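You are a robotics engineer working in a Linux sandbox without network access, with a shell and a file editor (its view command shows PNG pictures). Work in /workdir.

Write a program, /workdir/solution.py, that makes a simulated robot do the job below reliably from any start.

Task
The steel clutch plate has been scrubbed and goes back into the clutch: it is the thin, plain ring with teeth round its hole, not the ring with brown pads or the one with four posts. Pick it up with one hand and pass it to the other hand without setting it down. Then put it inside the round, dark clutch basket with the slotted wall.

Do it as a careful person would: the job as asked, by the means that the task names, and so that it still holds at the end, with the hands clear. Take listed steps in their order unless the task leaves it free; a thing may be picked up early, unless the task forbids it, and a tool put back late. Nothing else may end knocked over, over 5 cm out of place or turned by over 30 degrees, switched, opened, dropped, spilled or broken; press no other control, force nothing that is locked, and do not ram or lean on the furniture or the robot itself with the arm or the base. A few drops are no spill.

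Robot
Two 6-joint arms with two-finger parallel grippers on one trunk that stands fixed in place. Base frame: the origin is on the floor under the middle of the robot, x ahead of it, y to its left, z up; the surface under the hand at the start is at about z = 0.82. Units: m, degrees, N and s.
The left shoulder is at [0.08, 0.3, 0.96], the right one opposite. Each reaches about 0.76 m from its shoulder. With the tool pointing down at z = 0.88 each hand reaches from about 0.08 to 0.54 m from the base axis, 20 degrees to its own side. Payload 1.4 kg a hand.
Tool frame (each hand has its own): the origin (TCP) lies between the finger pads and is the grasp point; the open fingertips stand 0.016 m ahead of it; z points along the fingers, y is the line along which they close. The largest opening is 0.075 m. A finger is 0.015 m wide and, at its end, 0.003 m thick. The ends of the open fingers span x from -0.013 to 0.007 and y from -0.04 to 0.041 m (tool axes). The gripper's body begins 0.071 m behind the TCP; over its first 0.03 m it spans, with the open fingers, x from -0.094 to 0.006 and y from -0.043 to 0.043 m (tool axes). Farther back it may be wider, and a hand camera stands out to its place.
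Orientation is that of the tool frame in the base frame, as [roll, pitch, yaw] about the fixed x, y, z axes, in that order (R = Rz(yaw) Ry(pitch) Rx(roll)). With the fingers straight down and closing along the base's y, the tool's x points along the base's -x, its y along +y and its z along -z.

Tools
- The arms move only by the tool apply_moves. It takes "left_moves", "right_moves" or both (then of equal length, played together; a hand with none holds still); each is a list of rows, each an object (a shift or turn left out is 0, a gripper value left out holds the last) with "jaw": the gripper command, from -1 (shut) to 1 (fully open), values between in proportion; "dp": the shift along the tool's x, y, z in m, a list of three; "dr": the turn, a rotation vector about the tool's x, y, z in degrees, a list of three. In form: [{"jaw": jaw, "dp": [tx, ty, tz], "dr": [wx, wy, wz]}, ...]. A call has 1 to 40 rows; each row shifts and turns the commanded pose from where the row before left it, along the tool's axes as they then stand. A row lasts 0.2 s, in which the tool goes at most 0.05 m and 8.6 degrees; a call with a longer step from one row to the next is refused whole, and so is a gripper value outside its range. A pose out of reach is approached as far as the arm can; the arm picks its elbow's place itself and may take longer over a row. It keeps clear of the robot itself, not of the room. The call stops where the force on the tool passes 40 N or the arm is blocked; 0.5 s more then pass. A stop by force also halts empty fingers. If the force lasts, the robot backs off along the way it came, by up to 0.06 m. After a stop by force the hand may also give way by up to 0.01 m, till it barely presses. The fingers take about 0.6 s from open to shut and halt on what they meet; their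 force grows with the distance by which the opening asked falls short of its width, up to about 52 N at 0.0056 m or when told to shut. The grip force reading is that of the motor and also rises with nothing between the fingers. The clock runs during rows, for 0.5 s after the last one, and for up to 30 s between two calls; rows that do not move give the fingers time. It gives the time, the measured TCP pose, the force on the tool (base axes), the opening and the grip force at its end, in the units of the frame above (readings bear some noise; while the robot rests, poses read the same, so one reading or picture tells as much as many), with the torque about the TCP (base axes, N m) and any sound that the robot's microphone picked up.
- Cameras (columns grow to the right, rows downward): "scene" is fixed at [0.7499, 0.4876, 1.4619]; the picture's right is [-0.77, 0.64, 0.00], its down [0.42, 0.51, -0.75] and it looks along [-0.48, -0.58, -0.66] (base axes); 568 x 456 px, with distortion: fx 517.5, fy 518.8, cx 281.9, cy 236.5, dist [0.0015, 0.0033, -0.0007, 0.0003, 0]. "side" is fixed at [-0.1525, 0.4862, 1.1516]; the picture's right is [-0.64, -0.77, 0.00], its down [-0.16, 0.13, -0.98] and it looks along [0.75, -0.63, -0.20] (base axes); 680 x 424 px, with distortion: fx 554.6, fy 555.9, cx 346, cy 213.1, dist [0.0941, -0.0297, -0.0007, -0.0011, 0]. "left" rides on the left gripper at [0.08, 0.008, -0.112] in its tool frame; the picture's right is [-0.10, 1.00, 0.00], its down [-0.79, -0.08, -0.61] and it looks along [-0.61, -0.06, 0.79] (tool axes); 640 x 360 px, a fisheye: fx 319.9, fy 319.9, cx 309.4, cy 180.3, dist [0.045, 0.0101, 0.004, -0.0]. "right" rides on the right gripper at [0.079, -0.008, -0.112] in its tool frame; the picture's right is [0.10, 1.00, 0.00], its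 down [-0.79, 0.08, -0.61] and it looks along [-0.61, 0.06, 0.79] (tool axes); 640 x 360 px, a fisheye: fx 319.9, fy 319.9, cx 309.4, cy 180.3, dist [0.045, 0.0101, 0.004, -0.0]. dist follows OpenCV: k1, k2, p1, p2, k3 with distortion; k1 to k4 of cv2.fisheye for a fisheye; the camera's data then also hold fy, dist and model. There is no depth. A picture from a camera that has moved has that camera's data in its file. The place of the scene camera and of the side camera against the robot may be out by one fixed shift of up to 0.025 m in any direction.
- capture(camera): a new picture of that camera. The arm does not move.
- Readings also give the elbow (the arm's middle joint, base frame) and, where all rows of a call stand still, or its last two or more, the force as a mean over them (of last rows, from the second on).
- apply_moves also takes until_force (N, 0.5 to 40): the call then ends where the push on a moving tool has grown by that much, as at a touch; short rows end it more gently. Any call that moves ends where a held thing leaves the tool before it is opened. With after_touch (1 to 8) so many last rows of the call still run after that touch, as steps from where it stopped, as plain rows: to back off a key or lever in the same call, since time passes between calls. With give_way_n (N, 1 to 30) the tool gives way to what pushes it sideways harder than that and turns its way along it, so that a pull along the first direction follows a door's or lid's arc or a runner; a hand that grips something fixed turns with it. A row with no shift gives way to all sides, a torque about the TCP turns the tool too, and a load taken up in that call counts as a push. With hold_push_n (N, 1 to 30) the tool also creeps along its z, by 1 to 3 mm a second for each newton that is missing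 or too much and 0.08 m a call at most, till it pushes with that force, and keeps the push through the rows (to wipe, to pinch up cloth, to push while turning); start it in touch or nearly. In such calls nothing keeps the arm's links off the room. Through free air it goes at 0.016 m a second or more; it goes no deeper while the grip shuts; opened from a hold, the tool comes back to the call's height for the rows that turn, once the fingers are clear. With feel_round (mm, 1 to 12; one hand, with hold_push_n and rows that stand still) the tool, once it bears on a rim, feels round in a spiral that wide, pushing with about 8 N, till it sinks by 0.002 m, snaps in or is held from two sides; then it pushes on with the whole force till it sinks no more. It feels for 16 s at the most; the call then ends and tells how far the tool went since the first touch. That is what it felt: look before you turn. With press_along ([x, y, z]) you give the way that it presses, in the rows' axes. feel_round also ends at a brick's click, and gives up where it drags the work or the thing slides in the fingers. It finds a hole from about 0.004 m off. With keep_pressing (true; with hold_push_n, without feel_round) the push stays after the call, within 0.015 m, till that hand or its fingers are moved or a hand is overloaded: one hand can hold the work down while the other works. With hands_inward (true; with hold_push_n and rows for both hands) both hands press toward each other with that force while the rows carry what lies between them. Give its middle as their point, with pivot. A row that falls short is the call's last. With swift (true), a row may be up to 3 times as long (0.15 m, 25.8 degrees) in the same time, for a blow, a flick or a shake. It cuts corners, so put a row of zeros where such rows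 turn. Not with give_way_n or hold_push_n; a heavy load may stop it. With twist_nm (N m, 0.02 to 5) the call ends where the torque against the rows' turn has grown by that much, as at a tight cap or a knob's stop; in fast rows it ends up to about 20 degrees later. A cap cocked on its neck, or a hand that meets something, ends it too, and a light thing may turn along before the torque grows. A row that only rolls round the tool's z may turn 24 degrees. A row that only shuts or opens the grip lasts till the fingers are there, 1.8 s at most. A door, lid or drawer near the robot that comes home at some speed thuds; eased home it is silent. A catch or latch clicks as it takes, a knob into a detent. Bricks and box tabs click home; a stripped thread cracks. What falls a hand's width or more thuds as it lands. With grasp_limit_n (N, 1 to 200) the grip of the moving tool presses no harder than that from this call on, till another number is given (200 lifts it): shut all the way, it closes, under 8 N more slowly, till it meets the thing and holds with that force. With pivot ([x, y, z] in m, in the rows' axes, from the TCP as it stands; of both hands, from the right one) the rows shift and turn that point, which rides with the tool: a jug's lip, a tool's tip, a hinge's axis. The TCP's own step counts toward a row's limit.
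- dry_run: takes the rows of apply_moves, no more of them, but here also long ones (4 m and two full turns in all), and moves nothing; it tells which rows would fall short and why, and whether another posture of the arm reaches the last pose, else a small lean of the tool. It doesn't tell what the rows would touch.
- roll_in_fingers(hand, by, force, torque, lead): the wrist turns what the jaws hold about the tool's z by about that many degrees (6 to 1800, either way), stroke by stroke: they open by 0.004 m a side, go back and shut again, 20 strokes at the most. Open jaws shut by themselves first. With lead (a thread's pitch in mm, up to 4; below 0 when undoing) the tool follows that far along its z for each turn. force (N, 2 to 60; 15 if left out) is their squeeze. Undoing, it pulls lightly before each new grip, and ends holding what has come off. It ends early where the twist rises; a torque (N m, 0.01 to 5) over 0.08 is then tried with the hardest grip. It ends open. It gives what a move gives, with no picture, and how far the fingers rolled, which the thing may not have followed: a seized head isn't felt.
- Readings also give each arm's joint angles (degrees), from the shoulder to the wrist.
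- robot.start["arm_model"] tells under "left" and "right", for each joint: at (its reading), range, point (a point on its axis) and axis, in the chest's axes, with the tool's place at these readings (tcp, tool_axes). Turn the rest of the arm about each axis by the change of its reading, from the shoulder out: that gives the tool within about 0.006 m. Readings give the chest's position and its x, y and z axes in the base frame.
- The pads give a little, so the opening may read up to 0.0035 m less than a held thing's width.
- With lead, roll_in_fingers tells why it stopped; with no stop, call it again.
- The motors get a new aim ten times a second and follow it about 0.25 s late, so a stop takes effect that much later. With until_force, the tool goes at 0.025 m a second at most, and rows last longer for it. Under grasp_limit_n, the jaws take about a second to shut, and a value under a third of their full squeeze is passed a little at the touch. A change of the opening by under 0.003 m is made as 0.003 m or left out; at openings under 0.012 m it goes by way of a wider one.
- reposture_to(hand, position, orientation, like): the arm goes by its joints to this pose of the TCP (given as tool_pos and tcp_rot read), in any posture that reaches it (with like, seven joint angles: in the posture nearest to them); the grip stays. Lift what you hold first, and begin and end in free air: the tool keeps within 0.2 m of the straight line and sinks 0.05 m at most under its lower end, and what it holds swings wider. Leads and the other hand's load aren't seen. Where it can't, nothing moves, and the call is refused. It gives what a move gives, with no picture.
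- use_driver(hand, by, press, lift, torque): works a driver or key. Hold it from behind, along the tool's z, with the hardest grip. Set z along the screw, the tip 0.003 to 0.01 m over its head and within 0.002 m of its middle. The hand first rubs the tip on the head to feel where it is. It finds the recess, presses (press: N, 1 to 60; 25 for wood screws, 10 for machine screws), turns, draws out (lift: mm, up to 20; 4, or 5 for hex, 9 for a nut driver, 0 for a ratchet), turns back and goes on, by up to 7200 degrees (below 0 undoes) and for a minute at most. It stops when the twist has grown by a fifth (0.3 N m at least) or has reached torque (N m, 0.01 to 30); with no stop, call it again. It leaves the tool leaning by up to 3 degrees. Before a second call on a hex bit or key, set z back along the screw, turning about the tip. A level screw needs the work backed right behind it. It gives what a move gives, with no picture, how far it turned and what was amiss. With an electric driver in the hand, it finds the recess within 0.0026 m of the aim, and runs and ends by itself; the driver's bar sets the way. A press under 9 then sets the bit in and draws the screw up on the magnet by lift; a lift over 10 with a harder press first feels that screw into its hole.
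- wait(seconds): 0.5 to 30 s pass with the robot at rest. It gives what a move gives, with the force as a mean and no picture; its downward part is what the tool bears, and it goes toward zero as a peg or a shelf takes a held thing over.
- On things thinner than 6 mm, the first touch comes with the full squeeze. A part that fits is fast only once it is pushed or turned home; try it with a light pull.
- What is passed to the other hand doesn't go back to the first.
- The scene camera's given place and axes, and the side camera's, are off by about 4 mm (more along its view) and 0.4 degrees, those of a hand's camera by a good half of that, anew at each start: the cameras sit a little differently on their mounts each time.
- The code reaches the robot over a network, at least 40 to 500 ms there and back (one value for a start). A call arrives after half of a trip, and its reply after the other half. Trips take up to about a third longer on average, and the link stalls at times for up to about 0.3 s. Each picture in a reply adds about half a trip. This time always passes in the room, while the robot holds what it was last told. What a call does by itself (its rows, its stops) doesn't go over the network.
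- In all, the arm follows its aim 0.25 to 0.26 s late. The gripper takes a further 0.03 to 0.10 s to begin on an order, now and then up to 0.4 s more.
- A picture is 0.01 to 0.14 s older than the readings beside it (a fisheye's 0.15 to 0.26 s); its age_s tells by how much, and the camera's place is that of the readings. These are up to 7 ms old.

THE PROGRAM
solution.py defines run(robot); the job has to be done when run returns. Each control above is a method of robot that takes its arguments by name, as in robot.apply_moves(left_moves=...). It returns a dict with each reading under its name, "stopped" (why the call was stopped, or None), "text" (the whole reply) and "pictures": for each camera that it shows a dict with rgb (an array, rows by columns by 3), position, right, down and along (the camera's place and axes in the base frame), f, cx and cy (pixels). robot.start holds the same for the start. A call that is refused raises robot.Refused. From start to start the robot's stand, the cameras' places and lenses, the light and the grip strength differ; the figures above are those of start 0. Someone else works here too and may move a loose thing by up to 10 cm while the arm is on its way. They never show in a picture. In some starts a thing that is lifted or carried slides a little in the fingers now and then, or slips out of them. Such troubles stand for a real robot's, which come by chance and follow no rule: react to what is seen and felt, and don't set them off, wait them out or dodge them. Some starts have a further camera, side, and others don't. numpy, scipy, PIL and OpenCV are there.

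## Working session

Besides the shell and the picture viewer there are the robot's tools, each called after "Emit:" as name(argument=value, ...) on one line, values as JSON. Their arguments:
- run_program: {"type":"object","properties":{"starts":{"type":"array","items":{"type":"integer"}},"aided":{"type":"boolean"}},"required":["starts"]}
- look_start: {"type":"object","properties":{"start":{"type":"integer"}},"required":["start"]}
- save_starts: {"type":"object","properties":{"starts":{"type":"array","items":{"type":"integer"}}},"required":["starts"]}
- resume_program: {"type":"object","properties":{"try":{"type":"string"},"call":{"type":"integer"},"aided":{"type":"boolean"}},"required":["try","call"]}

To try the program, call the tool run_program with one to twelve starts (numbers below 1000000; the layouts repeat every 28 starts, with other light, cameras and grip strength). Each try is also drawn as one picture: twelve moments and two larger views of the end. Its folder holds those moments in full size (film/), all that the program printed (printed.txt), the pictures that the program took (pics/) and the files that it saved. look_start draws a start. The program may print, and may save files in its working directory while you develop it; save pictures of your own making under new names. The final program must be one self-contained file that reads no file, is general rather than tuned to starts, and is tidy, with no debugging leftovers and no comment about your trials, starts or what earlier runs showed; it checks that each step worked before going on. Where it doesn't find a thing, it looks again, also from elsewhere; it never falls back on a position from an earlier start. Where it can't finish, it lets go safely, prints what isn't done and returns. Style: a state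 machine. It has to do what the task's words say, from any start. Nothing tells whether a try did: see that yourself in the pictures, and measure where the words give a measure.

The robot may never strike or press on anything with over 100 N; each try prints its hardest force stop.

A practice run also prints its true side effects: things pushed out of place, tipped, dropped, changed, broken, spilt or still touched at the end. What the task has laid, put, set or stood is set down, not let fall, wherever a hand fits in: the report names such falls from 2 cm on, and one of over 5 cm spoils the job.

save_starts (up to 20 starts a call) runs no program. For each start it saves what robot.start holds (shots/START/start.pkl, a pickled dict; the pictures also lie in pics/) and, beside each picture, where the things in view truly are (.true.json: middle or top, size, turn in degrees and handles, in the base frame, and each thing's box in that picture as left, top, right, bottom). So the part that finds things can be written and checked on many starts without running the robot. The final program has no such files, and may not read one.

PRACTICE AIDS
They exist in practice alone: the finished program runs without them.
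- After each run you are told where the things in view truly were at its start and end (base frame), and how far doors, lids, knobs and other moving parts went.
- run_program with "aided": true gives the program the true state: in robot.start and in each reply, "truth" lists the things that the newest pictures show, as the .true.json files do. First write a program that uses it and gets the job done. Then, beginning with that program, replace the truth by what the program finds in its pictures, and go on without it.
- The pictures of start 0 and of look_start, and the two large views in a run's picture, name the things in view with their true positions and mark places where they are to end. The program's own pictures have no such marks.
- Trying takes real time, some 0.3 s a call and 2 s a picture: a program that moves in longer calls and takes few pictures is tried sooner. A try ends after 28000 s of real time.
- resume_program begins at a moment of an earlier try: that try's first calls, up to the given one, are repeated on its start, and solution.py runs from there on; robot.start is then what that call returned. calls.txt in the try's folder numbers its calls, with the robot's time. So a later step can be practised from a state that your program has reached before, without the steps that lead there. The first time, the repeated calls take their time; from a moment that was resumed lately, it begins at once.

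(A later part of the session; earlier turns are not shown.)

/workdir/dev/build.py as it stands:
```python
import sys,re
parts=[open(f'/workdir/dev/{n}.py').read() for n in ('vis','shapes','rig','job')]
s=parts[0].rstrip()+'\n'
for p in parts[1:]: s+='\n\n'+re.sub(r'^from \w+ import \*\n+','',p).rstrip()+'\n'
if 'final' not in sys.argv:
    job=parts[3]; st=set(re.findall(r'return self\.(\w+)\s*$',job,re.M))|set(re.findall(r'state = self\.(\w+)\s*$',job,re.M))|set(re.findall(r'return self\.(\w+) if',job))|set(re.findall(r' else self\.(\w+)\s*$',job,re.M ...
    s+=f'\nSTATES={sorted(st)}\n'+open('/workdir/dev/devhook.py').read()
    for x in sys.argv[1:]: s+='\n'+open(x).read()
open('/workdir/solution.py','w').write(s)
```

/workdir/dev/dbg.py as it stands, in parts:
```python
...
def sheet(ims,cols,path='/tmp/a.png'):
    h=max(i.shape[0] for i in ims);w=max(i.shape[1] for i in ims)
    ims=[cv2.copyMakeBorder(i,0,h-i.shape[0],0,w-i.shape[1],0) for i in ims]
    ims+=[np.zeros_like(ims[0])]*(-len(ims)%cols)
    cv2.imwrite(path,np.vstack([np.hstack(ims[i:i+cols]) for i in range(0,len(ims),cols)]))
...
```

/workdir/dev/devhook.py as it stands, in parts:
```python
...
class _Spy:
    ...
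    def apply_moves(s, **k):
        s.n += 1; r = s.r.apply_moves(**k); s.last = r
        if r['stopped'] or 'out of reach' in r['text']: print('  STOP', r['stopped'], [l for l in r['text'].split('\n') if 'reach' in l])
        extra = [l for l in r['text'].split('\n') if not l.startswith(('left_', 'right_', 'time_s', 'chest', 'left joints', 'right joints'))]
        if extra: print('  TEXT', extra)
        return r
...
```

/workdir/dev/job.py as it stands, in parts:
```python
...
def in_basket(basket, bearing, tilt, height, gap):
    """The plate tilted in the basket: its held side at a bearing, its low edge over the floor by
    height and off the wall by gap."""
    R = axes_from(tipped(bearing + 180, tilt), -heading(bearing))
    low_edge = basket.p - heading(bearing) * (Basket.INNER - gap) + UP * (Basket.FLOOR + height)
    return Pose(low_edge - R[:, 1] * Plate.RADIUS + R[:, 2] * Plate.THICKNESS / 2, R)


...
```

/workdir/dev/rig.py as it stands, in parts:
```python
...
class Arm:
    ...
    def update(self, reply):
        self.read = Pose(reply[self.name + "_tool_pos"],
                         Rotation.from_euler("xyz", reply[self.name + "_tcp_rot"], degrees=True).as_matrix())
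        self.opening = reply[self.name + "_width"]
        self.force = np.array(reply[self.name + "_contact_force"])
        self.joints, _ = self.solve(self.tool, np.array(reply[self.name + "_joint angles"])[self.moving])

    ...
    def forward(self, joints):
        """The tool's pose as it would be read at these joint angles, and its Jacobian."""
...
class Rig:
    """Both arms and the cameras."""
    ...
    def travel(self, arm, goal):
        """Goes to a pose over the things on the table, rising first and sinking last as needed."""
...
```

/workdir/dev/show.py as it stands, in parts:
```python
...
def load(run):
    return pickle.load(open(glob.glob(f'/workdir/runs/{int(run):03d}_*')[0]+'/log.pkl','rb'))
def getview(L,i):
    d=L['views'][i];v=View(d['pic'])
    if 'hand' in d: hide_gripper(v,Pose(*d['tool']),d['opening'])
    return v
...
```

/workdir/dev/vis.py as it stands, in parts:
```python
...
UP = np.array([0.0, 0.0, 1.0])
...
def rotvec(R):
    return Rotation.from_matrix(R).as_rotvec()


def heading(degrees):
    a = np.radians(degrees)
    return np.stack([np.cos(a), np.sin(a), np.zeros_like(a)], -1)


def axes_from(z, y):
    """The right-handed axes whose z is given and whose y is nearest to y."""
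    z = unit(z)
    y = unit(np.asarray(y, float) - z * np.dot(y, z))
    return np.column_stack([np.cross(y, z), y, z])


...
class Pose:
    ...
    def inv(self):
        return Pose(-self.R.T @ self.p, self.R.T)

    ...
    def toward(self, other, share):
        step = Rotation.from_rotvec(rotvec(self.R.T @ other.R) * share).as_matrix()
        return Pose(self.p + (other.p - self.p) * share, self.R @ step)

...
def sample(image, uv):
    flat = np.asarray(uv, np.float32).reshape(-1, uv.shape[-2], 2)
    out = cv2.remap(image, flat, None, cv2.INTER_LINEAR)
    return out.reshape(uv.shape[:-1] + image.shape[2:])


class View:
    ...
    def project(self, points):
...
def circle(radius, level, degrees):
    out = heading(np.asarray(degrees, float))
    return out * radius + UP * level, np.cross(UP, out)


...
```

View /tmp/a.png

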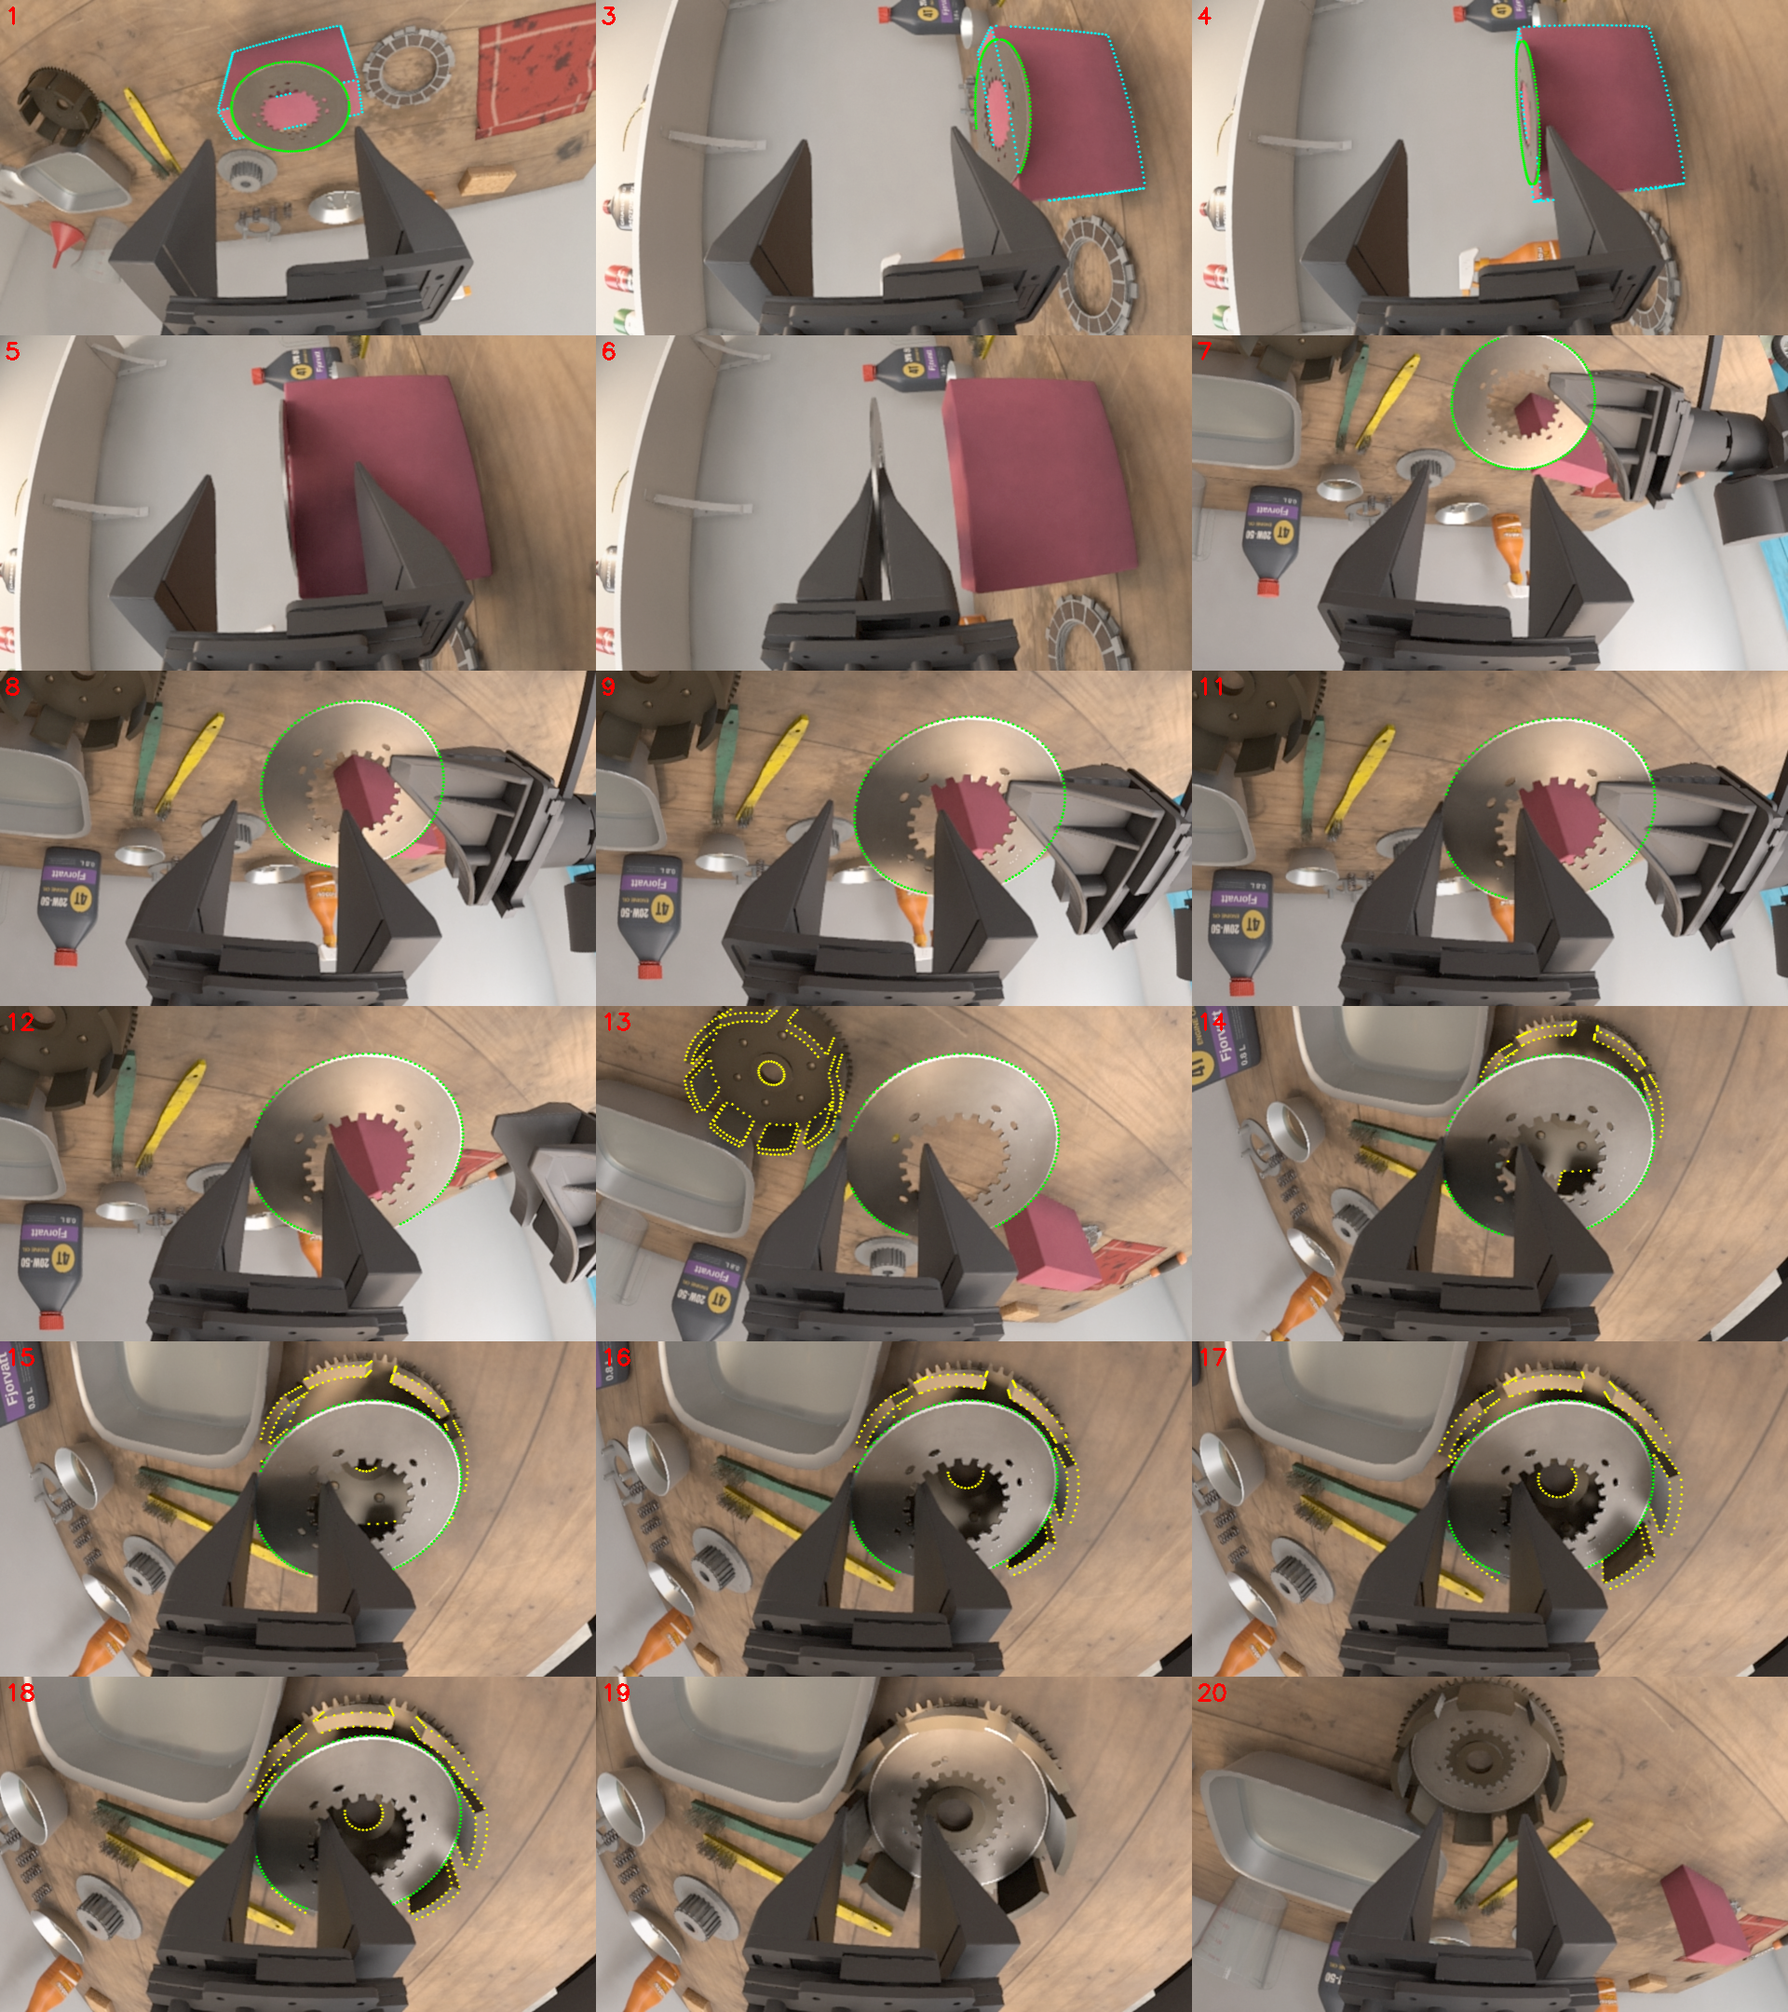

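```bash
cd /workdir/dev; cat > t5.py <<'E'
from show import *
L=load(5);ims=[]
for i in (7,8):
    v=getview(L,i);p=[Pose(*f[3]) for f in L['fits'] if f[0]==i][0];p=Pose(p.p,axes_from(p.z,heading(-60)))
    X,Y=np.meshgrid(np.arange(-.11,.07,.0002),np.arange(.02,-.14,-.0002))
    im=sample(v.data['rgb'],v.project(p(np.stack([X,Y,0*X+.002],-1))))[...,::-1].copy()
    im[::50,::5]=(0,255,0);im[::5,::50]=(0,255,0);cv2.circle(im,(550,100),4,(0,0,255),-1);ims.append(im)
sheet(ims,2)
E
python3 t5.py
cat > exp_hyst.py <<'E'
def run(robot):
    rig=Rig(robot);out={}
    for arm,goal in ((rig.right,in_basket(Pose((.48,-.15,.82)),0,22,.09,.006)@Pose((0,.039,.005),axes_from((0,0,-1),(0,1,0))).inv()),(rig.left,Pose((.40,.26,1.03),axes_from(heading(-45),-UP)))):
        rig.travel(arm,goal);q=arm.command.copy();rec=[]
        arm.PLAY=np.zeros(6)
        for n,seq in ((2,[.25]*8+[-.25]*14+[.25]*10),(4,[-2,2,-1,1,-1.5,1.5,-3,3])):
          for d in seq:
            a=arm.forward(q)[0];q=q+d*np.array([1,1,1,1,1,1]);b=arm.forward(q)[0];st=Pose().toward(a.inv()@b,1/n)
            rows=[]
            for k in range(n):
                st=a.toward(b,k/n).inv()@a.toward(b,(k+1)/n);rows.append({'dp':st.p.tolist(),'dr':np.degrees(rotvec(st.R)).tolist()})
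            r=robot.apply_moves(**{arm.name+'_moves':rows});arm.update(r);rec.append((d,q.copy(),arm.joints.copy()))
        out[arm.name]=rec
    pickle.dump(out,open('h.pkl','wb'))
E
python3 build.py exp_hyst.py
```

```text
(no output)
```

View /tmp/a.png

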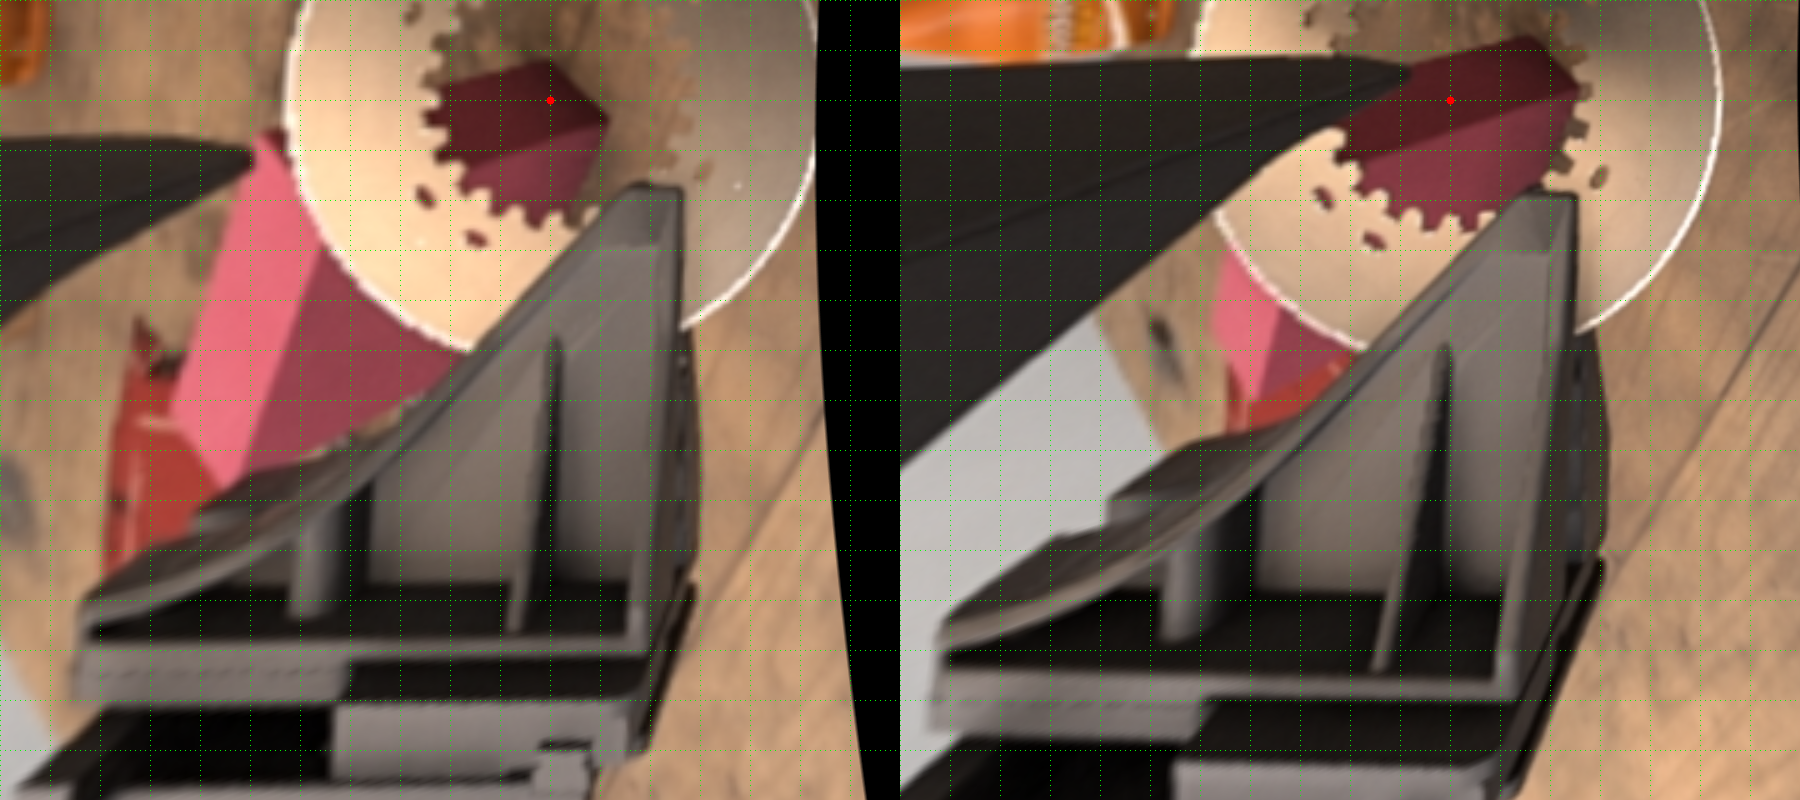

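Emit:
run_program(starts=[0,1])

```text
start 0: the program crashed; ended at 6 s after 1 calls; force stops 0; side effects: none; picture: runs/006_start0/film.png
truly, at the start (base frame, m): steel clutch plate middle [0.52, 0.2, 0.931], turned 0.0 degrees; clutch basket top [0.48, -0.15, 0.825], turned 0.0 degrees; brake cable box middle [0.52, 0.2, 0.875], turned 90.0 degrees; clutch basket middle [0.48, -0.15, 0.84], turned 0.0 degrees; friction disc middle [0.578, 0.341, 0.828], turned 26.0 degrees; friction disc middle [0.578, 0.343, 0.825], turned 13.0 degrees; friction disc middle [0.578, 0.345, 0.822], turned 0.0 degrees; wash tray middle [0.618, -0.255, 0.847], turned 90.0 degrees; green nylon brush middle [0.598, -0.082, 0.83], turned 0.0 degrees; sprocket cover middle [0.611, -0.543, 0.834], turned 88.0 degrees; yellow wire brush middle [0.593, -0.039, 0.83], turned -8.0 degrees; red rag middle [0.628, 0.57, 0.823], its own corners [[0.532, 0.436, 0.821], [0.75, 0.47, 0.821], [0.721, 0.704, 0.821], [0.498, 0.673, 0.821]], 99% lying open; clutch hub middle [0.718, 0.07, 0.837], turned 0.0 degrees
truly, at the end (base frame, m): steel clutch plate middle [0.52, 0.2, 0.931], turned 0.0 degrees; clutch basket top [0.48, -0.15, 0.825], turned 0.0 degrees; clutch basket middle [0.48, -0.15, 0.84], turned 0.0 degrees; brake cable box middle [0.52, 0.2, 0.875], turned 90.0 degrees; green nylon brush middle [0.598, -0.082, 0.83], turned 0.0 degrees; friction disc middle [0.578, 0.341, 0.828], turned 26.0 degrees; friction disc middle [0.578, 0.343, 0.825], turned 13.0 degrees; friction disc middle [0.578, 0.345, 0.822], turned 0.0 degrees; yellow wire brush middle [0.593, -0.039, 0.83], turned -8.0 degrees; wash tray middle [0.618, -0.255, 0.847], turned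 90.0 degrees; oil dish middle [0.778, -0.07, 0.838], turned 0.0 degrees; clutch hub middle [0.718, 0.07, 0.837], turned 0.0 degrees; red rag middle [0.628, 0.57, 0.823], its own corners [[0.532, 0.436, 0.821], [0.75, 0.47, 0.821], [0.721, 0.704, 0.821], [0.498, 0.673, 0.821]], 99% lying open; red cap middle [0.878, -0.19, 1.01], turned -90.0 degrees; purple-label oil bottle middle [0.878, -0.19, 0.919], turned -90.0 degrees; clutch spring middle [0.861, 0.003, 0.835], turned 0.0 degrees
Traceback (most recent call last):
  File "solution.py", line 942, in run
    rig.travel(arm,goal);q=arm.command.copy();rec=[]
    ~~~~~~~~~~^^^^^^^^^^
  File "solution.py", line 916, in g
    arm.goal = goal; return f(self, arm, goal, *a, **k)
                            ~^^^^^^^^^^^^^^^^^^^^^^^^^^
  File "solution.py", line 630, in travel
    self.play(arm, arm.rows(best[1]))
    ~~~~~~~~~^^^^^^^^^^^^^^^^^^^^^^^^
  File "solution.py", line 908, in _play2
    LOG['moves'].append((arm.name, q0, arm.joints.copy(), arm.command.copy(), arm.sense.copy(), r['time_s']))
                                                                                                ~^^^^^^^^^^
TypeError: 'function' object is not subscriptable

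start 1: the program crashed; ended at 7 s after 1 calls; force stops 0; side effects: none; picture: runs/006_start1/film.png
truly, at the start (base frame, m): steel clutch plate middle [0.57, 0.2, 0.931], turned 0.0 degrees; clutch basket top [0.53, -0.15, 0.825], turned 0.0 degrees; brake cable box middle [0.57, 0.2, 0.875], turned 90.0 degrees; clutch basket middle [0.53, -0.15, 0.84], turned 0.0 degrees; friction disc middle [0.628, 0.341, 0.828], turned 26.0 degrees; friction disc middle [0.628, 0.343, 0.825], turned 13.0 degrees; friction disc middle [0.628, 0.345, 0.822], turned 0.0 degrees; wash tray middle [0.668, -0.255, 0.847], turned 90.0 degrees; green nylon brush middle [0.648, -0.082, 0.83], turned 0.0 degrees; sprocket cover middle [0.661, -0.543, 0.834], turned 88.0 degrees; yellow wire brush middle [0.643, -0.039, 0.83], turned -8.0 degrees; red rag middle [0.678, 0.57, 0.823], its own corners [[0.582, 0.436, 0.821], [0.8, 0.47, 0.821], [0.771, 0.704, 0.821], [0.548, 0.673, 0.821]], 99% lying open; clutch hub middle [0.768, 0.07, 0.837], turned 0.0 degrees
truly, at the end (base frame, m): steel clutch plate middle [0.57, 0.2, 0.931], turned 0.0 degrees; clutch basket top [0.53, -0.15, 0.825], turned 0.0 degrees; clutch basket middle [0.53, -0.15, 0.84], turned 0.0 degrees; brake cable box middle [0.57, 0.2, 0.875], turned 90.0 degrees; green nylon brush middle [0.648, -0.082, 0.83], turned 0.0 degrees; yellow wire brush middle [0.643, -0.039, 0.83], turned -8.0 degrees; wash tray middle [0.668, -0.255, 0.847], turned 90.0 degrees; friction disc middle [0.628, 0.341, 0.828], turned 26.0 degrees; friction disc middle [0.628, 0.343, 0.825], turned 13.0 degrees; friction disc middle [0.628, 0.345, 0.822], turned 0.0 degrees; oil dish middle [0.828, -0.07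, 0.838], turned 0.0 degrees; clutch hub middle [0.768, 0.07, 0.837], turned 0.0 degrees; red rag middle [0.678, 0.57, 0.823], its own corners [[0.582, 0.436, 0.821], [0.8, 0.47, 0.821], [0.771, 0.704, 0.821], [0.548, 0.673, 0.821]], 99% lying open; purple-label oil bottle middle [0.928, -0.19, 0.919], turned -90.0 degrees; red cap middle [0.928, -0.19, 1.01], turned -90.0 degrees; sprocket cover middle [0.661, -0.543, 0.834], turned 88.0 degrees
Traceback (most recent call last):
  File "solution.py", line 942, in run
    rig.travel(arm,goal);q=arm.command.copy();rec=[]
    ~~~~~~~~~~^^^^^^^^^^
  File "solution.py", line 916, in g
    arm.goal = goal; return f(self, arm, goal, *a, **k)
                            ~^^^^^^^^^^^^^^^^^^^^^^^^^^
  File "solution.py", line 630, in travel
    self.play(arm, arm.rows(best[1]))
    ~~~~~~~~~^^^^^^^^^^^^^^^^^^^^^^^^
  File "solution.py", line 908, in _play2
    LOG['moves'].append((arm.name, q0, arm.joints.copy(), arm.command.copy(), arm.sense.copy(), r['time_s']))
                                                                                                ~^^^^^^^^^^
TypeError: 'function' object is not subscriptable
```

```bash
cd /workdir; ls; ls dev runs; wc -l dev/*.py; cat dev/vis.py
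```

```text
crop.py
dev
pics
runs
shots
solution.py
start0
summ.py
dev:
a1.py
build.py
cam.py
dbg.py
devhook.py
exp_hyst.py
explib.py
job.py
k2.py
k3.py
k4.py
kin.py
rig.py
shapes.py
show.py
t1.py
t2.py
t3.py
t4.py
t5.py
vis.py

runs:
003_start0
004_start0
005_start0
006_start0
006_start1
    8 dev/a1.py
    9 dev/build.py
   16 dev/cam.py
   22 dev/dbg.py
   83 dev/devhook.py
   14 dev/exp_hyst.py
   83 dev/explib.py
  201 dev/job.py
   12 dev/k2.py
   21 dev/k3.py
   34 dev/k4.py
   35 dev/kin.py
  241 dev/rig.py
  168 dev/shapes.py
   25 dev/show.py
   16 dev/t1.py
   29 dev/t2.py
   15 dev/t3.py
   16 dev/t4.py
    8 dev/t5.py
  245 dev/vis.py
 1301 total
import cv2
import numpy as np
from scipy.ndimage import uniform_filter1d
from scipy.spatial.transform import Rotation

# ---------------------------------------------------------------- geometry

UP = np.array([0.0, 0.0, 1.0])


def unit(v):
    v = np.asarray(v, float)
    return v / (np.linalg.norm(v, axis=-1, keepdims=True) + 1e-12)


def turn(axis, degrees):
    return Rotation.from_rotvec(unit(axis) * np.radians(degrees)).as_matrix()


def rotvec(R):
    return Rotation.from_matrix(R).as_rotvec()


def heading(degrees):
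    a = np.radians(degrees)
    return np.stack([np.cos(a), np.sin(a), np.zeros_like(a)], -1)


def axes_from(z, y):
    """The right-handed axes whose z is given and whose y is nearest to y."""
    z = unit(z)
    y = unit(np.asarray(y, float) - z * np.dot(y, z))
    return np.column_stack([np.cross(y, z), y, z])


def angle_between(a, b):
    return np.degrees(np.arccos(np.clip(np.dot(unit(a), unit(b)), -1, 1)))


class Pose:
    def __init__(self, p=(0, 0, 0), R=np.eye(3)):
        self.p = np.array(p, float)
        self.R = np.array(R, float)

    x = property(lambda self: self.R[:, 0])
    y = property(lambda self: self.R[:, 1])
    z = property(lambda self: self.R[:, 2])

    def __matmul__(self, other):
        return Pose(self.p + self.R @ other.p, self.R @ other.R)

    def __call__(self, points):
        return np.asarray(points, float) @ self.R.T + self.p

    def inv(self):
        return Pose(-self.R.T @ self.p, self.R.T)

    def shifted(self, d):
        return Pose(self.p + d, self.R)

    def toward(self, other, share):
        step = Rotation.from_rotvec(rotvec(self.R.T @ other.R) * share).as_matrix()
        return Pose(self.p + (other.p - self.p) * share, self.R @ step)

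    def gap(self, other):
        """Distance (m) and angle (degrees) to another pose."""
        return (np.linalg.norm(other.p - self.p),
                np.degrees(np.linalg.norm(rotvec(self.R.T @ other.R))))


# ---------------------------------------------------------------- pictures

def sample(image, uv):
    flat = np.asarray(uv, np.float32).reshape(-1, uv.shape[-2], 2)
    out = cv2.remap(image, flat, None, cv2.INTER_LINEAR)
    return out.reshape(uv.shape[:-1] + image.shape[2:])


class View:
    """One picture with its camera, prepared for matching edges."""

    def __init__(self, picture):
        self.data = picture
        self.eye = np.array(picture["position"], float)
        self.axes = np.array([picture[k] for k in ("right", "down", "along")], float)
        level = np.log(picture["rgb"].astype(np.float32) + 20)
        red, green, blue = cv2.split(level)
        colour = cv2.merge([(red + green + blue) / 3, red - green, 0.7 * (green - blue)])
        self.colour = cv2.GaussianBlur(colour, (0, 0), 0.7)
        self.slope_u = cv2.Sobel(self.colour, cv2.CV_32F, 1, 0) / 8
        self.slope_v = cv2.Sobel(self.colour, cv2.CV_32F, 0, 1) / 8
        steep = np.sqrt((self.slope_u ** 2 + self.slope_v ** 2).sum(2))
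        self.grain = max(0.008, float(np.percentile(steep, 35)))
        self.free = np.zeros(steep.shape, np.float32)
        self.free[3:-3, 3:-3] = 1
        self.screen = None

    def project(self, points):
        cam = (points - self.eye) @ self.axes.T
        k = self.data.get("dist", np.zeros(5))
        if self.data.get("model") == "fisheye":
            r = np.hypot(cam[..., 0], cam[..., 1]) + 1e-12
            t = np.minimum(np.arctan2(r, cam[..., 2]), 1.7)
            t2 = t * t
            s = t * (1 + t2 * (k[0] + t2 * (k[1] + t2 * (k[2] + t2 * k[3])))) / r
            u, v = cam[..., 0] * s, cam[..., 1] * s
        else:
            depth = np.maximum(cam[..., 2], 1e-3)
            a, b = cam[..., 0] / depth, cam[..., 1] / depth
            r2 = np.minimum(a * a + b * b, 1.0)
            s = 1 + r2 * (k[0] + r2 * (k[1] + r2 * k[4]))
            u = a * s + 2 * k[2] * a * b + k[3] * (r2 + 2 * a * a)
            v = b * s + 2 * k[3] * a * b + k[2] * (r2 + 2 * b * b)
        fy = self.data.get("fy", self.data["f"])
        uv = np.stack([u * self.data["f"] + self.data["cx"], v * fy + self.data["cy"]], -1)
        return np.clip(uv, -2000, 3000)

    def hide(self, points, margin=3):
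        """Leaves the convex outline of these points out of all matching."""
        outline = cv2.convexHull(np.round(self.project(points)).astype(np.int32))
        cv2.fillConvexPoly(self.free, outline, 0)
        cv2.polylines(self.free, [outline], True, 0, 2 * margin)

    def shows(self, uv):
        return sample(self.free, uv) > 0.99

    def edge_strength(self, uv, normal):
        """How clearly (0 to 1) an edge with this normal passes at uv, and its plain slope."""
        du, dv = sample(self.slope_u, uv), sample(self.slope_v, uv)
        nu, nv = normal[..., :1], normal[..., 1:]
        across = ((du * nu + dv * nv) ** 2).sum(-1)
        along = ((du * nv - dv * nu) ** 2).sum(-1)
        clear = np.maximum(across - 3 * along, 0) / (across + along + (2.5 * self.grain) ** 2)
        return clear * self.shows(uv), across


def ring_kernel(radius, cell, width):
    n = int((radius + 3 * width) / cell) + 1
    y, x = np.mgrid[-n:n + 1, -n:n + 1] * cell
    weight = np.exp(-0.5 * ((np.hypot(x, y) - radius) / width) ** 2)
    weight /= weight.sum()
    twice = 2 * np.arctan2(y, x)
    return [(weight * f(twice)).astype(np.float32) for f in (np.cos, np.sin)]


def ring_votes(view, plane, half, rings, cell):
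    """For each point of a plane, how well edges in the picture circle it."""
    reach = max(radius for radius, _ in rings) + 0.004
    pad = int(reach / cell) + 1
    nx, ny = (int(h / cell) + pad for h in half)
    y, x = np.mgrid[-ny:ny + 1, -nx:nx + 1] * cell
    uv = view.project(plane(np.stack([x, y, np.zeros_like(x)], -1)))
    du, dv = sample(view.slope_u, uv), sample(view.slope_v, uv)
    by_y, by_x = np.gradient(uv.astype(np.float32), axis=(0, 1))
    gx = du * by_x[..., :1] + dv * by_x[..., 1:]
    gy = du * by_y[..., :1] + dv * by_y[..., 1:]
    xx, yy, xy = (gx * gx).sum(-1), (gy * gy).sum(-1), (gx * gy).sum(-1)
    steep = (du * du + dv * dv).sum(-1)
    gain = view.shows(uv) * steep / (steep + (2.5 * view.grain) ** 2) / (xx + yy + 1e-12)
    parts = [(gain * part).astype(np.float32) for part in (xx - yy, 2 * xy)]
    votes = 0
    for radius, weight in rings:
        for part, kernel in zip(parts, ring_kernel(radius, cell, cell)):
            votes = votes + weight * cv2.filter2D(part, -1, kernel)
    inner = (slice(pad, -pad), slice(pad, -pad))
    return votes[inner], x[inner], y[inner]


def ring_candidates(view, shape, guess, half, heights, count, cell):
    """The likeliest places of a round shape, within half of a guess and at these heights over it."""
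    found = []
    for height in heights:
        votes = 0
        for level, rings in shape.RINGS:
            layer, x, y = ring_votes(view, guess.shifted(guess.z * (height + level)), half, rings, cell)
            votes = votes + layer
        peaks = np.argwhere(votes == cv2.dilate(votes, np.ones((7, 7), np.uint8)))
        for row, col in sorted(peaks, key=lambda rc: -votes[rc[0], rc[1]])[:count]:
            found.append((votes[row, col], guess((x[row, col], y[row, col], height))))
    kept = []
    for _, place in sorted(found, key=lambda item: -item[0]):
        ray = unit(place - view.eye)
        alike = sum(np.linalg.norm(np.cross(ray, other - place)) < 0.008 for other in kept)
        if alike < 2:
            kept.append(place)
    return [Pose(place, guess.R) for place in kept[:count]]


def edge_points(view, shape, pose):
    """The shape's edges that the picture can show: points, pixels and normals in the picture."""
    points, tangents = shape.edges(pose.inv()(view.eye))
    points, tangents = pose(points), tangents @ pose.R.T
    uv = view.project(points)
    run = unit(view.project(points + 1e-4 * tangents) - uv)
    keep = view.shows(uv)
    if view.screen is not None and shape is not Plate:
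        keep &= ~Plate.covers(view.screen, points, view.eye)
    return points[keep], uv[keep], np.stack([run[:, 1], -run[:, 0]], -1)[keep], keep.mean()


def fit_edges(view, shape, pose, lean, widths=(4.0, 2.5, 1.5, 1.0, 0.8)):
    """Draws a pose onto the picture's edges; lean (degrees) is how far its axis may be off."""
    first = pose
    stiffness = np.diag([0.03 ** -2] * 3 + [np.radians(lean) ** -2] * 2 + [0.1 ** -2])
    for width in widths:
        points, uv, normal, _ = edge_points(view, shape, pose)
        if len(points) < 20:
            break
        offsets = np.arange(-3 * width - 1, 3 * width + 1.1, 0.33)
        clear, slope = view.edge_strength(uv[:, None] + offsets[:, None] * normal[:, None], normal[:, None])
        crest = (slope >= np.roll(slope, 1, 1)) & (slope > np.roll(slope, -1, 1))
        crest[:, [0, -1]] = False
        clear = clear * crest * np.sqrt(slope / (slope.max(1, keepdims=True) + 1e-12))
        moves = list(np.eye(3)) + [np.cross(axis, points - pose.p) for axis in pose.R.T]
        J = np.stack([((view.project(points + 1e-5 * m) - uv) * normal).sum(1) / 1e-5 for m in moves], 1)
        drift = np.r_[pose.p - first.p, pose.R.T @ np.cross(first.z, pose.z)]
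        step = np.zeros(6)
        for _ in range(8):
            pull = clear * np.exp(-0.5 * ((offsets - (J @ step)[:, None]) / width) ** 2)
            total = pull.sum(1)
            weight = 0.2 * total / (total + 0.15) / width ** 2
            aim = pull @ offsets / (total + 1e-9)
            step = np.linalg.solve(J.T @ (J * weight[:, None]) + stiffness,
                                   J.T @ (weight * aim) - stiffness @ drift)
        pose = Pose(pose.p + step[:3], pose.R @ Rotation.from_rotvec(step[3:]).as_matrix())
    return pose


def edge_support(view, shape, pose, slack=0.7):
    """The share of the shape's shown edges that the picture bears out, and the share shown."""
    points, uv, normal, shown = edge_points(view, shape, pose)
    if len(points) < 20:
        return 0.0, 0.0
    offsets = np.arange(-slack, slack + 0.1, 0.7)
    clear, _ = view.edge_strength(uv[:, None] + offsets[:, None] * normal[:, None], normal[:, None])
    return float(clear.max(1).mean()), float(shown)


def circle(radius, level, degrees):
    out = heading(np.asarray(degrees, float))
    return out * radius + UP * level, np.cross(UP, out)


def joined(pieces):
    return tuple(np.concatenate(part) for part in zip(*pieces))
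```

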